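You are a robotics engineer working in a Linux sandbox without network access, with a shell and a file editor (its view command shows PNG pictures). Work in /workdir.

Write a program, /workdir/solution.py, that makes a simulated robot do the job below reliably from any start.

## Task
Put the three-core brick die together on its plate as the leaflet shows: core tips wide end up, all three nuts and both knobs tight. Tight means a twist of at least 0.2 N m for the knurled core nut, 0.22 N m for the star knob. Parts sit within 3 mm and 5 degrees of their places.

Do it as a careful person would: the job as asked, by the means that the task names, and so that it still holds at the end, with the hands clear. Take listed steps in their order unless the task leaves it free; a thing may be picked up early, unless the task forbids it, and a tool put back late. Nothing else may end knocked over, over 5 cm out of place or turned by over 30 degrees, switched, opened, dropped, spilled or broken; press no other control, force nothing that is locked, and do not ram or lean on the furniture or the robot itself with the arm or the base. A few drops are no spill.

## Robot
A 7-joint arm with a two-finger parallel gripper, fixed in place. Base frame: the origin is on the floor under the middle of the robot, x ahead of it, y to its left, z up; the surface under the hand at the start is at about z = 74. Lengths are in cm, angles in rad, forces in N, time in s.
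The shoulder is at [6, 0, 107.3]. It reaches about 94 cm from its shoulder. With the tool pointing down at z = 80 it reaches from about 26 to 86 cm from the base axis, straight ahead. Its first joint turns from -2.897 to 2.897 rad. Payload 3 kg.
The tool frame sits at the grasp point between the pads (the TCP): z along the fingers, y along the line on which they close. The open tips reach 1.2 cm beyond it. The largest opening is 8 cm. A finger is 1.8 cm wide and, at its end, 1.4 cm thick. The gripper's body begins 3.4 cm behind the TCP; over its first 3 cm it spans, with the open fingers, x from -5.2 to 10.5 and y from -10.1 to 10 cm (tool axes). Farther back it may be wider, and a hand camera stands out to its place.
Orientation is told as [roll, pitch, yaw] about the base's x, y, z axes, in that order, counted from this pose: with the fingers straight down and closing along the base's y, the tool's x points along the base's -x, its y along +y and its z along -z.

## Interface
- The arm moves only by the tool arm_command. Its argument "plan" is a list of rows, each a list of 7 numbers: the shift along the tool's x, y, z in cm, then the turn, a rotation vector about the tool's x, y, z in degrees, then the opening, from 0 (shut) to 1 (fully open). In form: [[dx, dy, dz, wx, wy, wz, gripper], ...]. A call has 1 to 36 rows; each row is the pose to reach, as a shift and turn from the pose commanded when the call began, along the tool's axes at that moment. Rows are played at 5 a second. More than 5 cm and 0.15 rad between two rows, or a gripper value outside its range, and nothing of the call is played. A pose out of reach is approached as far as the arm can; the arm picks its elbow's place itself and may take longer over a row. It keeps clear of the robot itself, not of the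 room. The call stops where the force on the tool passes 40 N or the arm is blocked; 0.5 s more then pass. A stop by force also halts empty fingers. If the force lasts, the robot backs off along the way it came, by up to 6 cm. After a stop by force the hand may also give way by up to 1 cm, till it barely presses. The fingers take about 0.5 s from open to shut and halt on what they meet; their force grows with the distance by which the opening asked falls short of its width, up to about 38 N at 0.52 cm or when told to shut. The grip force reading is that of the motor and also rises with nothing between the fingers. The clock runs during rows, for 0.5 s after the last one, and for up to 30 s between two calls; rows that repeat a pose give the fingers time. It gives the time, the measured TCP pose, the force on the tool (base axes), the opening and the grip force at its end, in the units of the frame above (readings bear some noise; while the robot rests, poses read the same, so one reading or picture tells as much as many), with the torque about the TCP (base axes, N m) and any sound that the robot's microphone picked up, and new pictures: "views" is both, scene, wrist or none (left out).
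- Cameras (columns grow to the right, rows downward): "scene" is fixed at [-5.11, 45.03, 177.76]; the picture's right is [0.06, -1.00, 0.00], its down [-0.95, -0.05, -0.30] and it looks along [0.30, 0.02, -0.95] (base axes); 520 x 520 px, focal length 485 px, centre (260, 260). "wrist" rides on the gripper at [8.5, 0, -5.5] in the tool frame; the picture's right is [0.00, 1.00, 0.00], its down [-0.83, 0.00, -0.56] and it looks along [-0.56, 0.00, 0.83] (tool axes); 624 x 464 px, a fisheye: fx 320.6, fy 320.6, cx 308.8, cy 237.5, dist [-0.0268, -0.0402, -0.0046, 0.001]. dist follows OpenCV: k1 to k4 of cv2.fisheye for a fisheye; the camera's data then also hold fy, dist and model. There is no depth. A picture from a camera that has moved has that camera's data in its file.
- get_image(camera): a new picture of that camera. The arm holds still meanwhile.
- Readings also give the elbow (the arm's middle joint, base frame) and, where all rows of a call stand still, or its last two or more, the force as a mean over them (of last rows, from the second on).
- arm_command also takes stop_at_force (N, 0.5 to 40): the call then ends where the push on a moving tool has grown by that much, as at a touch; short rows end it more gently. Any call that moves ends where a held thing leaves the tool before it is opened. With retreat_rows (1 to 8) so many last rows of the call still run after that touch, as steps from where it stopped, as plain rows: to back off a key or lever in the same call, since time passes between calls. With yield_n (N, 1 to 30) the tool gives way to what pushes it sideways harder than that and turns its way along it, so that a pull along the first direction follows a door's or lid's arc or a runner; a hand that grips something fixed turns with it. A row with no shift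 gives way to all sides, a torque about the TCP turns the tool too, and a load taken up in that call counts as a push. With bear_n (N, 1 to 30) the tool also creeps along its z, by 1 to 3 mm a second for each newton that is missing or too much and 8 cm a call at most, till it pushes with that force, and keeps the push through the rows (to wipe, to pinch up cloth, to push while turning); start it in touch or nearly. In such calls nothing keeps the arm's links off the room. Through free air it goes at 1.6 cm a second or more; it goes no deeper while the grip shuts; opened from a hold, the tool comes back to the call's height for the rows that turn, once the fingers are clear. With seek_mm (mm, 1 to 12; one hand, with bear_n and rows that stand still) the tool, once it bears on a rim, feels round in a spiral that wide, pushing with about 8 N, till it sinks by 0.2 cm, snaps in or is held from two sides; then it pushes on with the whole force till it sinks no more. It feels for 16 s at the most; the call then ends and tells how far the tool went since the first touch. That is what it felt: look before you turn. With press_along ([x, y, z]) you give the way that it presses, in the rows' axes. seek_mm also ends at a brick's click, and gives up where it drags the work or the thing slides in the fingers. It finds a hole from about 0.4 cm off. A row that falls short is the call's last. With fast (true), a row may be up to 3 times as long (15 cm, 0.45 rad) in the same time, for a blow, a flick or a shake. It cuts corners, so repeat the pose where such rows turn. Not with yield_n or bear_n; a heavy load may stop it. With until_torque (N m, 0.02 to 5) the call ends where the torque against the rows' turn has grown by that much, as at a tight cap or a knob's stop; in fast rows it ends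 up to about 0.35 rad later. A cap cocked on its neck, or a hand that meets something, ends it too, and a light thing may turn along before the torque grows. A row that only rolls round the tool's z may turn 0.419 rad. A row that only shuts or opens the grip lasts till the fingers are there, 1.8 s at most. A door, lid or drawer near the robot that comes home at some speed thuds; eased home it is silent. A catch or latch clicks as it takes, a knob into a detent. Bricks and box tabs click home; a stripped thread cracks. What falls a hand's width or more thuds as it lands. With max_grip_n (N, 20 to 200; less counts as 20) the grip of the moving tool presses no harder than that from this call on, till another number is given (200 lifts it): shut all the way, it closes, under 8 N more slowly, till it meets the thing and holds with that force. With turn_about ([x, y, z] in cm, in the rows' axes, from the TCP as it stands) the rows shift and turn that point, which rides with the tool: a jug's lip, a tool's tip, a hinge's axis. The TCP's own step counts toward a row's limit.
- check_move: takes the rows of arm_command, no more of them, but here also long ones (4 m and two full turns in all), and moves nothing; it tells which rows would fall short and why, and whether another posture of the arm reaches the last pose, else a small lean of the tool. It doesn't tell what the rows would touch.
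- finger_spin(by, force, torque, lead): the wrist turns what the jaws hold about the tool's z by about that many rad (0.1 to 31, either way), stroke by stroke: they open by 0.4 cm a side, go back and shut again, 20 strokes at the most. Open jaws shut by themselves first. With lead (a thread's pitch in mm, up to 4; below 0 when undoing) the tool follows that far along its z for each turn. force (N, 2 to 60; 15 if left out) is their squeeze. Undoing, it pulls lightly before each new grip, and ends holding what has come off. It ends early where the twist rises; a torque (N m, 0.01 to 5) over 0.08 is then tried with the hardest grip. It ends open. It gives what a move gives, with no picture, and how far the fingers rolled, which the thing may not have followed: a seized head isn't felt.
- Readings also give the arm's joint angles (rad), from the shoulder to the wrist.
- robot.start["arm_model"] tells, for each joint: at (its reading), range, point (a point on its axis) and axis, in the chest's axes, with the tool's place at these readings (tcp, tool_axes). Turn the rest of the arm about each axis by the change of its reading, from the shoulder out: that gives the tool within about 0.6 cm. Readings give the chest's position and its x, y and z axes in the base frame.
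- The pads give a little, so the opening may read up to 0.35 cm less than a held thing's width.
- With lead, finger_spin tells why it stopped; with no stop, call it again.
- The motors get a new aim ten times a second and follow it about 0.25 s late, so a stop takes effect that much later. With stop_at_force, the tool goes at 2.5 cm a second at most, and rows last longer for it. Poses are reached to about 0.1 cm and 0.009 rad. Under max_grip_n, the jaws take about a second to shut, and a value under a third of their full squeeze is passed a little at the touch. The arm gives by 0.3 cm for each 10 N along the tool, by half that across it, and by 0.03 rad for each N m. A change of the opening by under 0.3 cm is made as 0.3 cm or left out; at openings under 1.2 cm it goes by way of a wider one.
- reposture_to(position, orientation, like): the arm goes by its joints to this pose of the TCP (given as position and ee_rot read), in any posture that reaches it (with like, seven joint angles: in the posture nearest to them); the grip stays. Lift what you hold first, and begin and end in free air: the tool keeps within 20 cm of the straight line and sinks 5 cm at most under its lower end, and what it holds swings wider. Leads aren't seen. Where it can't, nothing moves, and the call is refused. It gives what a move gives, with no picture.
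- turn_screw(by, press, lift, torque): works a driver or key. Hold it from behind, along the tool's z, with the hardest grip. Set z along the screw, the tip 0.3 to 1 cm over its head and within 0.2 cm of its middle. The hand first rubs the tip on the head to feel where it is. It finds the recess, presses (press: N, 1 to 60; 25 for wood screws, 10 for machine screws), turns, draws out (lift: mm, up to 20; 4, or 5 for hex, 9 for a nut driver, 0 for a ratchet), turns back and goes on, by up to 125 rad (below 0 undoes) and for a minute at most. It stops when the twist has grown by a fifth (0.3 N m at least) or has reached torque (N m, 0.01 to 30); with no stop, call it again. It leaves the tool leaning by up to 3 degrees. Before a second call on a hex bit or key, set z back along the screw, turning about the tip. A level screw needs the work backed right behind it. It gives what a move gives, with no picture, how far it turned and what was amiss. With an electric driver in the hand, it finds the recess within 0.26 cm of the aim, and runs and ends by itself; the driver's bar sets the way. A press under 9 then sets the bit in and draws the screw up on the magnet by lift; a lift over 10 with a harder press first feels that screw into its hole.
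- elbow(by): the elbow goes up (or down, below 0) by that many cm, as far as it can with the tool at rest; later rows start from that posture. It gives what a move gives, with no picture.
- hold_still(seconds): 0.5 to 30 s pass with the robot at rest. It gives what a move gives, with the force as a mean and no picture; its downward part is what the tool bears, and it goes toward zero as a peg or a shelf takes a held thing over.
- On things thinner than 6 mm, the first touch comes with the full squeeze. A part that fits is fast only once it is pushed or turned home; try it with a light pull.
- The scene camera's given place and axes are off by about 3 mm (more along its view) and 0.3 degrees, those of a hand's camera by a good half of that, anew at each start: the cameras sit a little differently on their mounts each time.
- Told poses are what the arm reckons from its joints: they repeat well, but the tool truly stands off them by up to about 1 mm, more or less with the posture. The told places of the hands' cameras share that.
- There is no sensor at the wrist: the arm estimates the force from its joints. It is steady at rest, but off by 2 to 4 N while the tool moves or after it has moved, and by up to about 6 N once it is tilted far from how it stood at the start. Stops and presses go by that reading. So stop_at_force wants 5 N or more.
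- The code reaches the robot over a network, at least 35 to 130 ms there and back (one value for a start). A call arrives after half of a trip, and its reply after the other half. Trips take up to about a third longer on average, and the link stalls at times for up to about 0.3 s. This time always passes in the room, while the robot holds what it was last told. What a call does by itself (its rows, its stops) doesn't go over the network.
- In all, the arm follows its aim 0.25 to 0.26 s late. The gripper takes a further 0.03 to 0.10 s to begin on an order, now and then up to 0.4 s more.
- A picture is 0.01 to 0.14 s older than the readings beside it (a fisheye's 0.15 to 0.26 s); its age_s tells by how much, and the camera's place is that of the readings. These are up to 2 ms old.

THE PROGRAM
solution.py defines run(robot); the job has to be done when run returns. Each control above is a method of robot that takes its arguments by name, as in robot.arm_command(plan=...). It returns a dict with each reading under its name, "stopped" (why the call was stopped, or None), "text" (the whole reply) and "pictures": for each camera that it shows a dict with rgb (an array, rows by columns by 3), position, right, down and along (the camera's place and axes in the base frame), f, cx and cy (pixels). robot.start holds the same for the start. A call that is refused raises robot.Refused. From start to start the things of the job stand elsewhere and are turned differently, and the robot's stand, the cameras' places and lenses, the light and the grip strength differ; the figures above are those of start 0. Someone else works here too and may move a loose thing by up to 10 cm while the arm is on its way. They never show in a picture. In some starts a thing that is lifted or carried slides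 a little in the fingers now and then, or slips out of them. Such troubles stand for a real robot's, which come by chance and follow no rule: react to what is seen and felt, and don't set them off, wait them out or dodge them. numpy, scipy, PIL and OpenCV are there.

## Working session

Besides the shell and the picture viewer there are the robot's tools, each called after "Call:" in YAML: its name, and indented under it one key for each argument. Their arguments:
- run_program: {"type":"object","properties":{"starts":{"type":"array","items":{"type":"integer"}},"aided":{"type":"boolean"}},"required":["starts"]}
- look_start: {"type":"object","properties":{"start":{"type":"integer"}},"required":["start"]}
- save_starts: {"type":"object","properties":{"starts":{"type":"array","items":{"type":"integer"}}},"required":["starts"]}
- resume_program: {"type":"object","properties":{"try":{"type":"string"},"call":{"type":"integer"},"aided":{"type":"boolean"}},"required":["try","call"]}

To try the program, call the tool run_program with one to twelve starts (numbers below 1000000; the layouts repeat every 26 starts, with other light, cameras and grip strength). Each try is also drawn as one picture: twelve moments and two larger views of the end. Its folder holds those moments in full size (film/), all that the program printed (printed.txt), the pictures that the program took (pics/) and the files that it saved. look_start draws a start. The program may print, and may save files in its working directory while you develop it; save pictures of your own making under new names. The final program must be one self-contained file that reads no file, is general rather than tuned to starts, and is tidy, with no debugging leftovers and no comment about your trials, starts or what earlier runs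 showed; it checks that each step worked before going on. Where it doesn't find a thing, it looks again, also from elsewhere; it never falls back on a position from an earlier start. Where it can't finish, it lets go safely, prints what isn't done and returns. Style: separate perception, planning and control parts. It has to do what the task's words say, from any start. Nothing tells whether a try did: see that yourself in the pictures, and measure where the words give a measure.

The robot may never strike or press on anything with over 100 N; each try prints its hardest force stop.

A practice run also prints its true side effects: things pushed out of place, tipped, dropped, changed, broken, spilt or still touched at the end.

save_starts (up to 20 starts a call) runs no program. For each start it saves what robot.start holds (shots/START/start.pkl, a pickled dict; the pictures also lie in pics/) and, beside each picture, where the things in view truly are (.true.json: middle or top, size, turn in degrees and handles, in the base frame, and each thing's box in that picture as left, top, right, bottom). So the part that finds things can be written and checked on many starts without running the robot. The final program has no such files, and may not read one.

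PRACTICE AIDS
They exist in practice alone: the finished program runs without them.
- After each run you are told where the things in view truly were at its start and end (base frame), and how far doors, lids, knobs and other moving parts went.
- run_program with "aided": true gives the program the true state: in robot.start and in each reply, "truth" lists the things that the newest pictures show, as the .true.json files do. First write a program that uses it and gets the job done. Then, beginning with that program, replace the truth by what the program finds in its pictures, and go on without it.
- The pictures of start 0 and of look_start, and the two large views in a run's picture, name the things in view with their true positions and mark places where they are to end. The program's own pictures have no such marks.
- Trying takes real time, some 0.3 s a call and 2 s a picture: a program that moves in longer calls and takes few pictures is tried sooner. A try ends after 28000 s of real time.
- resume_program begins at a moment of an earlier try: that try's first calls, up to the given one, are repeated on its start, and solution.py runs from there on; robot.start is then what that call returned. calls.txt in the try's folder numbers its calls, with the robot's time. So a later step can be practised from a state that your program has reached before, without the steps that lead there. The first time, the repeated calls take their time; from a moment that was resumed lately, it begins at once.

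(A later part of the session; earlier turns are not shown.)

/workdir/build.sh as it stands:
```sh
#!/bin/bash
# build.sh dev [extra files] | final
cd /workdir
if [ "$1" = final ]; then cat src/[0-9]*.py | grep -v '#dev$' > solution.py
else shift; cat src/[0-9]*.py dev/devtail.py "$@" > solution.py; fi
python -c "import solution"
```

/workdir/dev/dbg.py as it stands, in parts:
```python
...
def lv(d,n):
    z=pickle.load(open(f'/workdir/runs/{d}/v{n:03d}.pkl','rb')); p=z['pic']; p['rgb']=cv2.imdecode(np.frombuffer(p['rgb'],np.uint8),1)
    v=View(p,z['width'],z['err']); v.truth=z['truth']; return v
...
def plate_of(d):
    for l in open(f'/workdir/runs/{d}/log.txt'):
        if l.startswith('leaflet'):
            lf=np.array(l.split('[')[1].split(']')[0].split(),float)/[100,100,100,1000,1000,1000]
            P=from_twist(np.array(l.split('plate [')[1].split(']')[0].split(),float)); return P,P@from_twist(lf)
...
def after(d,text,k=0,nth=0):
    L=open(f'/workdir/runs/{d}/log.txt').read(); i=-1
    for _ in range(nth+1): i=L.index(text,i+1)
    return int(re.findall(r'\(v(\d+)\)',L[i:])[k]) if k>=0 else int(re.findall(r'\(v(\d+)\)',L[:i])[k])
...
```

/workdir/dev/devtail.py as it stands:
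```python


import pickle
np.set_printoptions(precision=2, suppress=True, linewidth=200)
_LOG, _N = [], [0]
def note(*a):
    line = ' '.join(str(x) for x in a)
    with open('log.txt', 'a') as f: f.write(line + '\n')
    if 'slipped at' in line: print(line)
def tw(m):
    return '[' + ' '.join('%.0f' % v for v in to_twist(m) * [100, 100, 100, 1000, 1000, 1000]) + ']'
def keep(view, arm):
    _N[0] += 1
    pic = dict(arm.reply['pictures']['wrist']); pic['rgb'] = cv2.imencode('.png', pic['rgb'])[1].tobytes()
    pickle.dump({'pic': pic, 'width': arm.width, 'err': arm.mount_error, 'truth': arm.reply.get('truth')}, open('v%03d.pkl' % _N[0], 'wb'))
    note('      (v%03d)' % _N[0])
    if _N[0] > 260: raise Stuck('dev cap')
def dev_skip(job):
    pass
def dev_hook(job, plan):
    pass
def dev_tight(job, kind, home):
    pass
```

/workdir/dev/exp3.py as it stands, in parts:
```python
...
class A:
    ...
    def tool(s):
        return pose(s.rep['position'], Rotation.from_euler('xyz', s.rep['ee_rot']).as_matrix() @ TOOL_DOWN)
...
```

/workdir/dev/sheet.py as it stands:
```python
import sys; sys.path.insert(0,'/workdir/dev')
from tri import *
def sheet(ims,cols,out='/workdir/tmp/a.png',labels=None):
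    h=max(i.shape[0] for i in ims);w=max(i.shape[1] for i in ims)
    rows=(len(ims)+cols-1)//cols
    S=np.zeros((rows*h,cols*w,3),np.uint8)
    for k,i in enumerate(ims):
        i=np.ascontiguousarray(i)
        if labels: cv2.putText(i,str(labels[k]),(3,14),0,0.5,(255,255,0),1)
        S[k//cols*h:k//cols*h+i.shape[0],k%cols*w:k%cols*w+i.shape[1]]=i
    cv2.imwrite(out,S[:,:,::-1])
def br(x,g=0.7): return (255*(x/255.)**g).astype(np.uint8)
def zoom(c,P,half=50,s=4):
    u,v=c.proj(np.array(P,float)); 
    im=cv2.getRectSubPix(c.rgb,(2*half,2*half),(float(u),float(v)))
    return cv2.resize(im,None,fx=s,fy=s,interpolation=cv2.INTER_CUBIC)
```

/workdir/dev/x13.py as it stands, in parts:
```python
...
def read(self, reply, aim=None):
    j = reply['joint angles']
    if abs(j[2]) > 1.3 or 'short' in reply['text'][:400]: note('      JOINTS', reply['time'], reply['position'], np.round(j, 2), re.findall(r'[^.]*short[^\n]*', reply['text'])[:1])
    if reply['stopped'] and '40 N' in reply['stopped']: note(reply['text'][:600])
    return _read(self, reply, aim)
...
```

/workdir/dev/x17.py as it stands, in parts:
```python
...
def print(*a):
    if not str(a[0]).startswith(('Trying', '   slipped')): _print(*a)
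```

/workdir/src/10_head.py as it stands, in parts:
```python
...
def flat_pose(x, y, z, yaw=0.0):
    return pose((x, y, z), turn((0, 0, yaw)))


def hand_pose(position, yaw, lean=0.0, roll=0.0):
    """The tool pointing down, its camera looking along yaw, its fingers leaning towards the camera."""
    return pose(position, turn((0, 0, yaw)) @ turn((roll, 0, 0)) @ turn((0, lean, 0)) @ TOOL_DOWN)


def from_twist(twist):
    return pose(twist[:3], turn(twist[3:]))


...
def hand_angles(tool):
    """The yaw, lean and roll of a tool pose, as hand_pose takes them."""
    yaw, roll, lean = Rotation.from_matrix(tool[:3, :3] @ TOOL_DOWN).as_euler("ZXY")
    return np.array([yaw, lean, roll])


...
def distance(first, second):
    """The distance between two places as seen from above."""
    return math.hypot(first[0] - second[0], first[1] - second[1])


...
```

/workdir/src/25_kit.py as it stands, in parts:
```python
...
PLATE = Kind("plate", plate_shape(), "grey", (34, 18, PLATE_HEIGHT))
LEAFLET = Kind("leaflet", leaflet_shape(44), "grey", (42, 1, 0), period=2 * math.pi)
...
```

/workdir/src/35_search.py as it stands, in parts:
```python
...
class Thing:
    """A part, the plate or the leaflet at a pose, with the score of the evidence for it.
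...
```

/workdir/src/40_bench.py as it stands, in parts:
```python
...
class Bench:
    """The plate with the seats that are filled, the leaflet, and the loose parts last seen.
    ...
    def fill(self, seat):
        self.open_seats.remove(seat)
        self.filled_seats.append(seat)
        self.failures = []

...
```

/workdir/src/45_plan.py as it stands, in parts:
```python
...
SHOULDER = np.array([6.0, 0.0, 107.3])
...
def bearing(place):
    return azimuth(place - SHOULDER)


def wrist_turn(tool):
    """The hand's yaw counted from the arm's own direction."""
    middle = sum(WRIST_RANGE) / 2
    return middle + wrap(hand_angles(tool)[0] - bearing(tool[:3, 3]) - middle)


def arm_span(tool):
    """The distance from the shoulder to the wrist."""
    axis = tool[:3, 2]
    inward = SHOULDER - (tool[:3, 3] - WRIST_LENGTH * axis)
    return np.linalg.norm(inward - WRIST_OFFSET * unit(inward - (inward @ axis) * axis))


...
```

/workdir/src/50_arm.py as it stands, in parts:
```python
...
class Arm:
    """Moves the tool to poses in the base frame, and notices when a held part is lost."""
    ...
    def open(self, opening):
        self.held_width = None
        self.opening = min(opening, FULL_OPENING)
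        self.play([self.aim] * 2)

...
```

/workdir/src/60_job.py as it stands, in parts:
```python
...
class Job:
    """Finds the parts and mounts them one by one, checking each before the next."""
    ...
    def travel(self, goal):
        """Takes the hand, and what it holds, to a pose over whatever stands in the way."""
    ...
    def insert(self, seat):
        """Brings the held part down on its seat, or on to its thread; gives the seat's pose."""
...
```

```bash
cd /workdir; grep -A30 'X drop' runs/030_start60/log.txt | cut -c1-200; echo; tail -32 runs/030_start32/log.txt | cut -c1-200; echo;  tail -28 runs/030_start61/log.txt | cut -c1-200; cat dev/dbg.py
```

```text
   X drop
SETBACK dropped for the test
   slipped at 80.2 [39.69 13.36 82.77] plate frame [ -8.33 -14.05   8.79]
      (v012)
      (v013)
  survey (np.float64(-9.482783795900193), np.float64(-11.236596052383973)) [0, 3, 3, 3, 4, 2, 2, 2]
      (v014)
  survey (0, -9) [1, 3, 3, 3, 4, 2, 2, 2]
   Grip [42.34 15.13 75.02] rest 0 r 39 turn -0.42 [0. 0.] open 3.0 regrips 1 cost 11.1
      (v015)
      seen (0.58, 1, array([-0.27, -0.03,  0.08]))
      (v016)
  survey (np.float64(-10.080864023725631), np.float64(-11.659309637553896)) [1, 3, 3, 3, 4, 2, 2, 2]
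      (v017)
  survey (0, -9) [0, 3, 3, 3, 4, 2, 2, 2]
      (v018)
  survey (-26, -9) [0, 3, 3, 3, 4, 2, 2, 2]
      (v019)
  survey (0, 8) [1, 3, 3, 3, 4, 2, 2, 2]
      (v020)
  survey (-30, 8) [2, 3, 3, 3, 4, 2, 2, 2]
      (v021)
  survey (26, -9) [2, 3, 3, 3, 4, 2, 2, 2]
      (v022)
  survey (-46, -6) [2, 3, 3, 3, 4, 2, 2, 2]
      (v023)
  survey (30, 8) [2, 3, 3, 3, 4, 2, 2, 2]
      (v024)
  survey (46, -6) [2, 3, 3, 3, 4, 2, 2, 2]
      (v025)
  survey (np.float64(45.96324440912855), np.float64(-5.901064232026798)) [2, 3, 3, 3, 5, 2, 2, 2]

      (v094)
      plate 0.74 848 [0 -5 1 4 1 -1]
      sits 0.99 101 [5 7 0 -1 1 0]
short liner [6.67 6.9 ] t 809.2
   Grip [12.31 55.89 76.7 ] rest 0 r 56 turn 0.79 [0. 0.] open 4.0 regrips 1 cost 12.2
      (v095)
      seen None
   Grip [21.7  83.16 75.5 ] rest 0 r 85 turn -1.05 [-0.15  0.35] open 4.0 regrips 1 cost 15.3
      (v096)
      seen (0.95, 0, array([ 0.  , -0.07,  0.01]))
      (v097)
      at part 0.78 0.74 [-1 1 2 0 -0 2]
      width 1.79 1.8
   X drop
SETBACK dropped for the test
   slipped at 837.4 [19.8  83.45 81.02] plate frame [-40.02  14.22   7.02]
      (v098)
   Grip [20.08 85.94 74.9 ] rest 1 r 87 turn -1.09 [-0.45  0.3 ] open 5.2 regrips 2 cost 17.7
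      (v099)
      seen (1.02, 1, array([-0.09, -0.04, -0.  ]))
      (v100)
      at part 0.81 0.68 [-1 1 0 -0 2 -0]
      width 0.0 3
SETBACK the fingers did not shut on the short liner
      (v101)
      (v102)
  survey (np.float64(-42.17460824453172), np.float64(15.011643729643112)) [0, 0, 1, 0, 1, 2, 2, 2]
      (v103)
  survey (np.float64(-33.58905220559302), np.float64(3.274276310870121)) [0, 0, 1, 0, 1, 2, 2, 2]
      (v104)
  survey (np.float64(-33.60316105915842), np.float64(3.2318575137554078)) [0, 0, 1, 0, 1, 2, 2, 2]
SETBACK STUCK no short liner was found that can be gripped

      (v101)
      plate 0.78 891 [2 -4 -4 4 2 -1]
      sits 0.97 101 [0 -1 -5 0 0 1]
short liner [6.67 6.9 ] t 906.7
   Grip [ 81.62 -26.96  75.5 ] rest 0 r 80 turn 0.64 [ 0.   -0.35] open 4.0 regrips 1 cost 15.7
      (v102)
      seen (1.0, 0, array([-0.07,  0.05, -0.02]))
      (v103)
      at part 0.84 0.79 [4 -2 -3 -0 -0 -4]
      width 1.84 1.8
   X drop
SETBACK dropped for the test
   slipped at 922.0 [ 85.94 -25.86  81.32] plate frame [-32.42  20.26   7.32]
      (v104)
      (v105)
  survey (np.float64(-27.01531300240378), np.float64(9.578167341832248)) [0, 1, 0, 0, 2, 2, 2, 2]
   Grip [52.22 -6.8  78.49] rest 1 r 47 turn 1.15 [-0.3  0. ] open 4.0 regrips 2 cost 11.5
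      (v106)
      seen None
      (v107)
  survey (np.float64(-21.98815055493649), np.float64(-17.53485864180817)) [0, 1, 0, 0, 1, 2, 2, 2]
      (v108)
  survey (-26, -9) [0, 1, 0, 0, 1, 2, 2, 2]
      (v109)
  survey (np.float64(-26.037944877970695), np.float64(-8.996273805394573)) [0, 1, 0, 0, 1, 2, 2, 2]
      (v110)
  survey (np.float64(-26.073298222580107), np.float64(-8.989192773100335)) [0, 1, 0, 0, 1, 2, 2, 2]
SETBACK STUCK no short liner was found that can be gripped
import sys,glob,pickle,json,os
sys.path.insert(0,'/workdir/dev')
from sheet import sheet, br
_src=''.join(open(f).read() for f in sorted(glob.glob('/workdir/src/[0-9]*.py')))
exec(compile(_src,'sol','exec'),globals())
np.set_printoptions(precision=3,suppress=True,linewidth=170)
def ld(f,err=None):
    z=pickle.load(open(f,'rb')); return View(z['reply']['pictures']['wrist'],z['last']['gripper_width'],err)
def overlay(view,matches,s=2,box=None,g=0.7):
    im=cv2.resize(br(view.rgb,g),None,fx=s,fy=s,interpolation=cv2.INTER_CUBIC)
    for e in matches:
        if e.view is not view: continue
        for k,p in enumerate(e.pixels):
            ok=e.offsets is None or (abs(e.offsets[k])<1 and e.strength[k]>0.5)
            q=np.round(((p+.5)*s-.5)*16).astype(int)
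            cv2.circle(im,tuple(int(v) for v in q),16,(0,255,0) if ok else (255,0,255),-1,cv2.LINE_AA,4)
    if box is not None:
        x0,y0,x1,y1=[int(max(0,v)*s) for v in box]; im=im[y0:y1,x0:x1]
    return im
def crop(view,matches,P,half=60,s=3,g=0.7):
    u,v=view.project(np.array(P,float)); u=min(max(u,half),view.rgb.shape[1]-half); v=min(max(v,half),view.rgb.shape[0]-half)
    return overlay(view,matches,s,(int(u)-half,int(v)-half,int(u)+half,int(v)+half),g)
def note(*a): print(*a)
def tw(m): return '[' + ' '.join('%.0f' % v for v in to_twist(m) * [100, 100, 100, 1000, 1000, 1000]) + ']'
def lv(d,n):
    z=pickle.load(open(f'/workdir/runs/{d}/v{n:03d}.pkl','rb')); p=z['pic']; p['rgb']=cv2.imdecode(np.frombuffer(p['rgb'],np.uint8),1)
    v=View(p,z['width'],z['err']); v.truth=z['truth']; return v
NM={'knurled core nut':'core nut'}
def plate_of(d):
    for l in open(f'/workdir/runs/{d}/log.txt'):
        if l.startswith('leaflet'):
            lf=np.array(l.split('[')[1].split(']')[0].split(),float)/[100,100,100,1000,1000,1000]
            P=from_twist(np.array(l.split('plate [')[1].split(']')[0].split(),float)); return P,P@from_twist(lf)
def show(v,th,fx=(),g=0.7):
    im=br(v.rgb,g).copy()
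    for x in th:
        for p in visible_edges(v,*x.model,fx).pixels: im[int(round(p[1])),int(round(p[0]))]=(255,0,255)
        u=v.project(x.place).astype(int); cv2.putText(im,x.kind.name.replace('core ','')[:3]+'%.0f'%(100*x.score)+'*'*x.kind.rests.index(x.rest),(int(u[0])+8,int(u[1])),0,0.45,(0,255,0),1)
    return im
def vs_truth(v,x):
    c=[(np.linalg.norm(x.place[:2]-t['centre'][:2]),t) for t in v.truth or [] if NM.get(t['name'],t['name'])==x.kind.name]
    return min(c,key=lambda a:a[0])[0] if c else -1
import re,time
def after(d,text,k=0,nth=0):
    L=open(f'/workdir/runs/{d}/log.txt').read(); i=-1
    for _ in range(nth+1): i=L.index(text,i+1)
    return int(re.findall(r'\(v(\d+)\)',L[i:])[k]) if k>=0 else int(re.findall(r'\(v(\d+)\)',L[:i])[k])
def look(cases,R0=16,cols=3):
    ims=[]
    for d,n,kinds in cases:
        v=lv(d,n); P,L=plate_of(d); fx=[(PLATE.shape,P),(LEAFLET.shape,L)]
        c=v.on_level(v.centre,TABLE_Z); R=27 if v.eye[2]>100 else R0
        t0=time.time(); th=detect(v,PARTS,c,R,fx,(),kinds)
        print(d,n,'%.0fs'%(time.time()-t0),[(x.kind.name[-6:],x.kind.rests.index(x.rest),round(float(x.score),2),round(float(x.place[2]),1),round(float(vs_truth(v,x)),2)) for x in th if x.kind in kinds])
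        ims.append(show(v,th,fx))
    sheet(ims,cols)
def bench_of(d,upto,fallen=()):
    P,L=plate_of(d); b=Bench(Thing(PLATE,P),Thing(LEAFLET,L)); b.fallen=set(fallen)
    for n in upto:
        v=lv(d,n); b.update(v,v.on_level(v.centre,TABLE_Z),27 if v.eye[2]>100 else 16)
    return b
```

```bash
cd /workdir; awk '$2>180 && $2<215' runs/030_start64/calls.txt | tr '\n' ';'; echo; awk '$2>1370' runs/030_start63/calls.txt | tr '\n' ';'; python - <<'P'
import sys; sys.path.insert(0,'/workdir/dev')
exec(open('/workdir/dev/dbg.py').read())
for d,ns in (('030_start64',range(20,30)),('030_start63',range(155,162))):
  print(plate_of(d)[0][:3,3])
  for n in ns:
    v=lv(d,n)
    print(n,v.tool[:3,3],hand_angles(v.tool),'turn %.2f'%wrist_turn(v.tool),'r %.0f'%distance(v.tool[:3,3],SHOULDER),'span %.0f'%arm_span(v.tool))
P
```

```text
50 181.0 s arm_command;51 182.8 s arm_command;52 183.9 s arm_command;53 185.6 s arm_command;54 186.6 s arm_command;55 191.6 s arm_command;56 192.9 s arm_command;57 193.9 s arm_command;58 198.3 s arm_command;59 199.4 s arm_command;60 202.2 s arm_command;61 204.9 s arm_command;62 206.0 s arm_command;63 207.5 s arm_command;
563 1371.1 s arm_command;564 1372.1 s arm_command;565 1373.5 s arm_command;566 1375.0 s arm_command;567 1376.2 s arm_command;568 1379.1 s arm_command;569 1380.5 s arm_command;570 1383.2 s arm_command;571 1384.2 s arm_command;572 1386.9 s arm_command;573 1387.9 s arm_command;574 1388.9 s arm_command;575 1393.7 s arm_command;576 1394.7 s arm_command;577 1397.7 s arm_command;578 1400.5 s arm_command;579 1401.5 s arm_command;580 1403.0 s arm_command;581 1406.6 s arm_command;582 1407.9 s arm_command;583 1409.7 s arm_command;584 1412.0 s arm_command;585 1413.8 s arm_command;586 1415.8 s arm_command;587 1418.0 s arm_command;588 1419.1 s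 arm_command;589 1420.1 s arm_command;[ 48.644 -27.404  73.987]
20 [ 48.708 -27.441  81.957] [-0.791 -0.     0.002] turn -0.22 r 51 span 42
21 [ 48.69  -27.43   86.437] [-0.791 -0.     0.002] turn -0.22 r 51 span 42
22 [ 18.543 -42.622  86.17 ] [-0.904 -0.002  0.   ] turn 0.38 r 44 span 36
23 [ 21.797 -35.723  82.846] [-1.42  -0.008 -0.001] turn -0.27 r 39 span 30
24 [ 21.676 -35.87   75.944] [-1.42  -0.006 -0.001] turn -0.26 r 39 span 32
25 [ 53.775 -22.209  84.163] [-0.897 -0.008  0.001] turn -0.46 r 53 span 44
26 [ 53.7   -22.231  84.881] [-0.897 -0.008  0.   ] turn -0.46 r 53 span 44
27 [ 17.975 -42.577  90.42 ] [-0.931 -0.003 -0.001] turn 0.37 r 44 span 36
28 [ 11.351 -46.524  83.088] [-1.455 -0.003 -0.003] turn 0.00 r 47 span 38
29 [ 11.218 -46.524  75.968] [-1.455 -0.003 -0.002] turn 0.00 r 47 span 39
[ 45.008 -30.849  73.981]
155 [ 40.171 -26.036  89.352] [-0.947  0.003  0.005] turn -0.30 r 43 span 34
156 [ 22.854 -42.674  82.671] [-0.405 -0.492  0.003] turn 0.79 r 46 span 32
157 [ 22.793 -42.616  75.641] [-0.405 -0.492  0.003] turn 0.79 r 46 span 35
158 [ 21.652 -43.207  90.937] [-0.886 -0.274 -0.022] turn 0.34 r 46 span 32
159 [ 20.808 -41.716  88.603] [-0.814 -0.199 -0.022] turn 0.42 r 44 span 32
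160 [ 19.681 -39.53   82.34 ] [-0.191 -0.003 -0.014] turn 1.05 r 42 span 33
161 [ 19.828 -39.54   75.414] [-0.191 -0.005  0.003] turn 1.04 r 42 span 35
```

View /workdir/runs/030_start63/film.png

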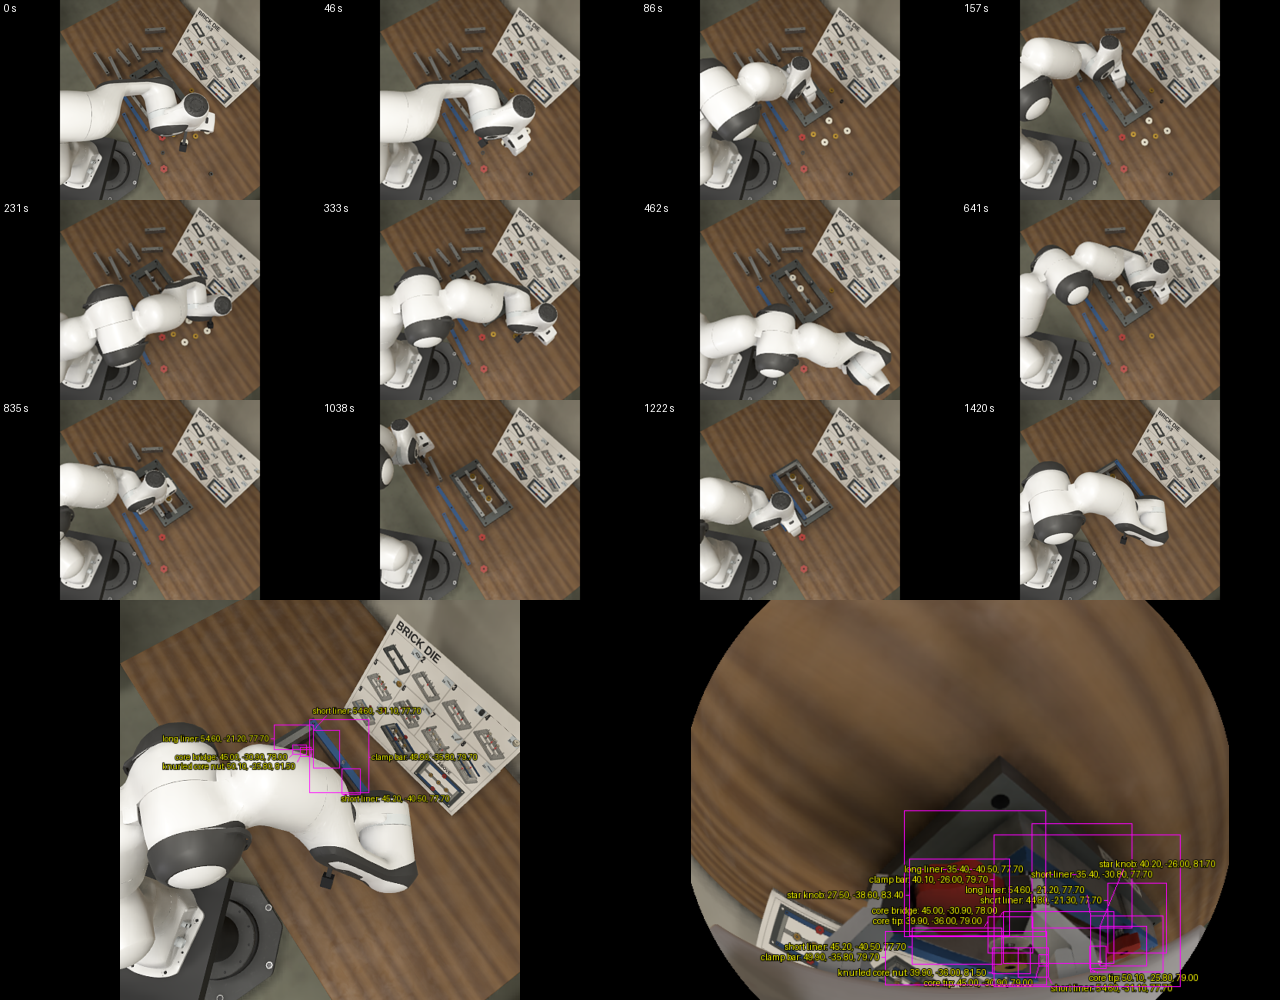

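```bash
cd /workdir; cat > dev/x18.py <<'P'

def x_work(self):
    arm = self.arm
    def show(tag):
        r = arm.reply
        print(tag, r['time'], r['position'], hand_angles(arm.tool), 'span %.1f' % arm_span(arm.tool), r['joint angles'], r['elbow'], r['stopped'], [l for l in r['text'].split('\n') if 'reach' in l])
    show('start')
    P = from_twist(np.array(PL))
    self.bench = b = Bench(Thing(PLATE, P), Thing(LEAFLET, P @ flat_pose(0, 20, 0, 0)))
    b.fill(b.open_seats[0])
    _play = Arm.play
    def play(self, poses, **o):
        r = _play(self, poses, **o); show(' play %d' % len(poses)); return r
    Arm.play = play
    p = np.array([11.27, -46.46, 83])
    arm.opening = 4.0
    try: self.travel(hand_pose(p, bearing(p) + 0.52))
    except Setback as s: print(s)
    try: self.travel(hand_pose(p, bearing(p) + 0.52))
    except Setback as s: print(s)
    for p, t, lean in (((20, -50, 95), 0.67, -0.4), ((20, -50, 95), 1.5, 1.17), ((20, -50, 95), 0, 1.17), ((20, -50, 95), -1.2, 1.17), ((20, -50, 95), 0, 0)):
        p = np.array(p, float)
        try: self.travel(hand_pose(p, bearing(p) + t, lean))
        except Setback as s: print(s)
Job.work = x_work
P
echo "PL = [$(grep -o 'plate \[.*\]' runs/030_start64/log.txt | head -1 | sed 's/plate \[//; s/\]//; s/ /,/g')]" >> dev/x18.py; tail -1 dev/x18.py; ./build.sh dev dev/x18.py
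```

```text
PL = [48.6436,-27.4042,73.9868,0.0002,-0.0001,-2.3578]
```

Call:
resume_program:
  try: "030_start64"
  call: 54

```text
start 64: the program ran to its end; ended at 202 s after 8 calls; force stops 0; side effects: none; picture: runs/032_start64/film.png
truly, at the start (base frame, cm): core bridge middle [39.7, -16.2, 77.1], turned -134.0 degrees; core sleeve middle [21.6, -35.8, 74.9], turned 98.0 degrees; core tip middle [22.4, -42.2, 75.1], turned 112.0 degrees; core sleeve middle [11.2, -46.4, 74.9], turned -21.0 degrees; core tip middle [35.1, -48.8, 75.1], turned -142.0 degrees; core sleeve middle [35.6, -58.8, 74.9], turned -20.0 degrees; core tip middle [27.4, -66.4, 75.1], turned 28.0 degrees; short liner middle [65.2, 0.8, 75.5], turned -153.0 degrees; short liner middle [78.1, -15.9, 75.5], turned 131.0 degrees; short liner middle [49.4, 8.5, 75.5], turned -116.0 degrees; short liner middle [67.6, -13.8, 75.5], turned -31.0 degrees; long liner middle [54.3, 4.7, 75.5], turned -129.0 degrees; clamp bar middle [28.8, -16.2, 74.5], turned -133.0 degrees; long liner middle [57.6, 1.2, 75.5], turned -134.0 degrees; clamp bar middle [35.4, -15.0, 74.5], turned -135.0 degrees; knurled core nut middle [28.0, -52.6, 74.6], turned 160.0 degrees
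truly, at the end (base frame, cm): core bridge middle [48.7, -27.4, 78.0], turned -135.0 degrees; core sleeve middle [21.6, -35.8, 74.9], turned 98.0 degrees; core tip middle [22.4, -42.2, 75.1], turned 112.0 degrees; core sleeve middle [11.2, -46.4, 74.9], turned -21.0 degrees; core tip middle [35.1, -48.8, 75.1], turned -142.0 degrees; core sleeve middle [35.6, -58.8, 74.9], turned -20.0 degrees; core tip middle [27.4, -66.4, 75.1], turned 28.0 degrees; short liner middle [65.2, 0.8, 75.5], turned -153.0 degrees; short liner middle [78.1, -15.9, 75.5], turned 131.0 degrees; short liner middle [49.4, 8.5, 75.5], turned -116.0 degrees; short liner middle [67.6, -13.8, 75.5], turned -31.0 degrees; long liner middle [54.3, 4.7, 75.5], turned -129.0 degrees; clamp bar middle [28.8, -16.2, 74.5], turned -133.0 degrees; long liner middle [57.6, 1.2, 75.5], turned -134.0 degrees; clamp bar middle [35.4, -15.0, 74.5], turned -135.0 degrees; knurled core nut middle [28.0, -52.6, 74.6], turned 160.0 degrees
  ] span 42.0 [-2.473, -0.689, 1.93, 2.302, 0.951, 0.822, -0.422] [28.3, 7.79, 129.8] None []
 play 24 191.3 [18.31, -42.7, 83.82] [-0.9  0.  -0. ] span 35.8 [-2.859, -1.721, 1.616, 2.456, 1.698, 1.656, -1.267] [38.2, 0.82, 102.21] None ['out of reach, approached as far as the arm can: row 17 (row 17: joint 1, 2 at its end (1 is at the shoulder); short by 1.9 cm and 0.017 rad)']
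the arm did not get to its goal
 play 8 192.6 [18.31, -42.69, 83.81] [-0.91  0.   -0.  ] span 35.8 [-2.859, -1.719, 1.616, 2.456, 1.696, 1.656, -1.265] [38.29, 0.81, 102.2] None ['out of reach, approached as far as the arm can: row 3 (row 3: joint 1, 2 at its end (1 is at the shoulder); short by 1.2 cm and 0.0 rad)']
the arm did not get to its goal
 play 11 194.1 [18.49, -42.96, 84.42] [-0.89 -0.02 -0.01] span 35.6 [-2.855, -1.714, 1.604, 2.463, 1.705, 1.649, -1.285] [38.31, 0.89, 102.51] None ['out of reach, approached as far as the arm can: row 4 (row 4: joint 1, 2 at its end (1 is at the shoulder); short by 1.8 cm and 0.07 rad)']
the arm did not get to its goal
 play 22 195.7 [18.6, -43.0, 84.62] [-0.88 -0.01 -0.  ] span 35.8 [-2.861, -1.71, 1.597, 2.456, 1.693, 1.656, -1.292] [38.3, 0.8, 102.7] None ['out of reach, approached as far as the arm can: row 5 (row 5: joint 1, 2 at its end (1 is at the shoulder); short by 0.7 cm and 0.087 rad)']
the arm did not get to its goal
 play 18 197.2 [18.68, -42.9, 84.73] [-0.89  0.   -0.01] span 36.0 [-2.857, -1.714, 1.593, 2.45, 1.676, 1.658, -1.278] [38.3, 0.89, 102.6] None ['out of reach, approached as far as the arm can: row 4 (row 4: joint 1, 2 at its end (1 is at the shoulder); short by 0.6 cm and 0.052 rad)']
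the arm did not get to its goal
 play 26 198.9 [18.79, -42.91, 84.97] [-0.89  0.01 -0.01] span 36.2 [-2.859, -1.712, 1.587, 2.443, 1.658, 1.662, -1.264] [38.3, 0.82, 102.71] None ['out of reach, approached as far as the arm can: row 5 (row 5: joint 1, 2 at its end (1 is at the shoulder); short by 0.4 cm and 0.07 rad)']
the arm did not get to its goal
 play 10 200.2 [18.88, -42.88, 85.23] [-0.89  0.01 -0.01] span 36.2 [-2.857, -1.721, 1.58, 2.442, 1.656, 1.674, -1.262] [38.3, 0.81, 102.49] None ['out of reach, approached as far as the arm can: row 3 (row 3: joint 1, 2 at its end (1 is at the shoulder); short by 0.6 cm and 0.017 rad)']
the arm did not get to its goal
The die is assembled.
 play 5 201.9 [18.86, -42.85, 93.25] [-0.89  0.01 -0.01] span 36.7 [-2.847, -1.4, 1.436, 2.429, 1.34, 1.522, -1.248] [37.98, 1.2, 113.8] None []
```

```bash
cd /workdir; grep -c 'did not get to its goal' runs/0[12]*/log.txt | grep -v ':0' | tr '\n' ' '; echo; grep -A14 'X drop' runs/030_start56/log.txt | sed -n 30,62p | cut -c1-160; timeout 200 python - <<'P'
import sys; sys.path.insert(0,'/workdir/dev')
exec(open('/workdir/dev/dbg.py').read())
d='030_start56'; n=after(d,'X drop',0,2); print(n)
ims=[]
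for k in (n,n+1,n+3,n+8):
    v=lv(d,k); print(k,[(t['name'],t['centre']) for t in v.truth if 'sleeve' in t['name']])
ims=[br(lv(d,n).rgb,.7), br(lv(d,n+1).rgb,.7), br(lv('030_start60',12).rgb,.7), br(lv('030_start60',15).rgb,.7)]
print(plate_of(d)[0][:3,3])
sheet(ims,2)
P
```

```text
runs/013_start0/log.txt:1 runs/013_start3/log.txt:1 runs/014_start13/log.txt:2 runs/014_start14/log.txt:1 runs/019_start8/log.txt:1 runs/024_start2/log.txt:1 runs/024_start9/log.txt:3 runs/029_start29/log.txt:1 
      stopped: row 12: the force on the tool changed by as much as was asked; t [32.91, 50.09, 81.32] [0.2, -1.4, -0.3] 1.72
      down 3.16 [0.1, -1.3, -0.7] [0.06 0.01 3.16]
--
   X drop
SETBACK dropped for the test
   slipped at 270.5 [48.94 50.97 80.19] plate frame [ 3.5  12.    6.19]
      (v031)
   Grip [56.68 33.58 77.41] rest 0 r 61 turn 0.27 [0. 0.] open 4.0 regrips 1 cost 11.4
      (v032)
      seen None
   Grip [32.42 64.05 77.91] rest 0 r 69 turn -0.01 [0. 0.] open 4.0 regrips 1 cost 11.4
      (v033)
      seen None
   Grip [31.37 52.4  76.12] rest 1 r 58 turn 1.46 [0. 0.] open 4.0 regrips 2 cost 19.7
      (v034)
      seen (0.46, 1, array([-0.1 , -0.11,  0.  ]))
   Grip [32.16 51.65 78.33] rest 1 r 58 turn 1.34 [0. 0.] open 4.0 regrips 2 cost 17.7
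      (v035)
--
   X drop
SETBACK dropped for the test
   slipped at 871.2 [41.14 11.54 79.53] plate frame [ 25.94 -21.35   5.52]
      (v081)
   Grip [41.2  13.25 74.65] rest 0 r 38 turn -0.00 [0. 0.] open 4.85 regrips 0 cost 0.0
      (v082)
      seen (0.92, 0, array([0.02, 0.06, 0.  ]))
      (v083)
      at part 0.90 0.90 [-4 -1 6 -0 -0 -0]
      width 2.54 2.65
      (v084)
      in hand core nut firm 0.91 [-0 0 -0 -0 0 -0]
      plate 0.79 963 [-5 -1 4 0 0 0]
      down -0.00 [0.2, -1.0, 3.9] [-0.03 -0.06 -0.  ]
31
31 [('core sleeve', [32.9, 50.2, 77.0]), ('core sleeve', [51.6, 56.0, 75.1]), ('core sleeve', [38.0, 45.0, 77.0])]
32 [('core sleeve', [32.9, 50.2, 77.0]), ('core sleeve', [51.6, 56.0, 75.1]), ('core sleeve', [38.0, 45.0, 77.0])]
34 [('core sleeve', [32.9, 50.2, 77.0]), ('core sleeve', [51.6, 56.0, 75.1]), ('core sleeve', [38.0, 45.0, 77.0])]
39 [('core sleeve', [32.9, 50.2, 77.0]), ('core sleeve', [51.6, 56.0, 75.1]), ('core sleeve', [38.0, 45.0, 77.0])]
[37.972 44.984 74.   ]
```

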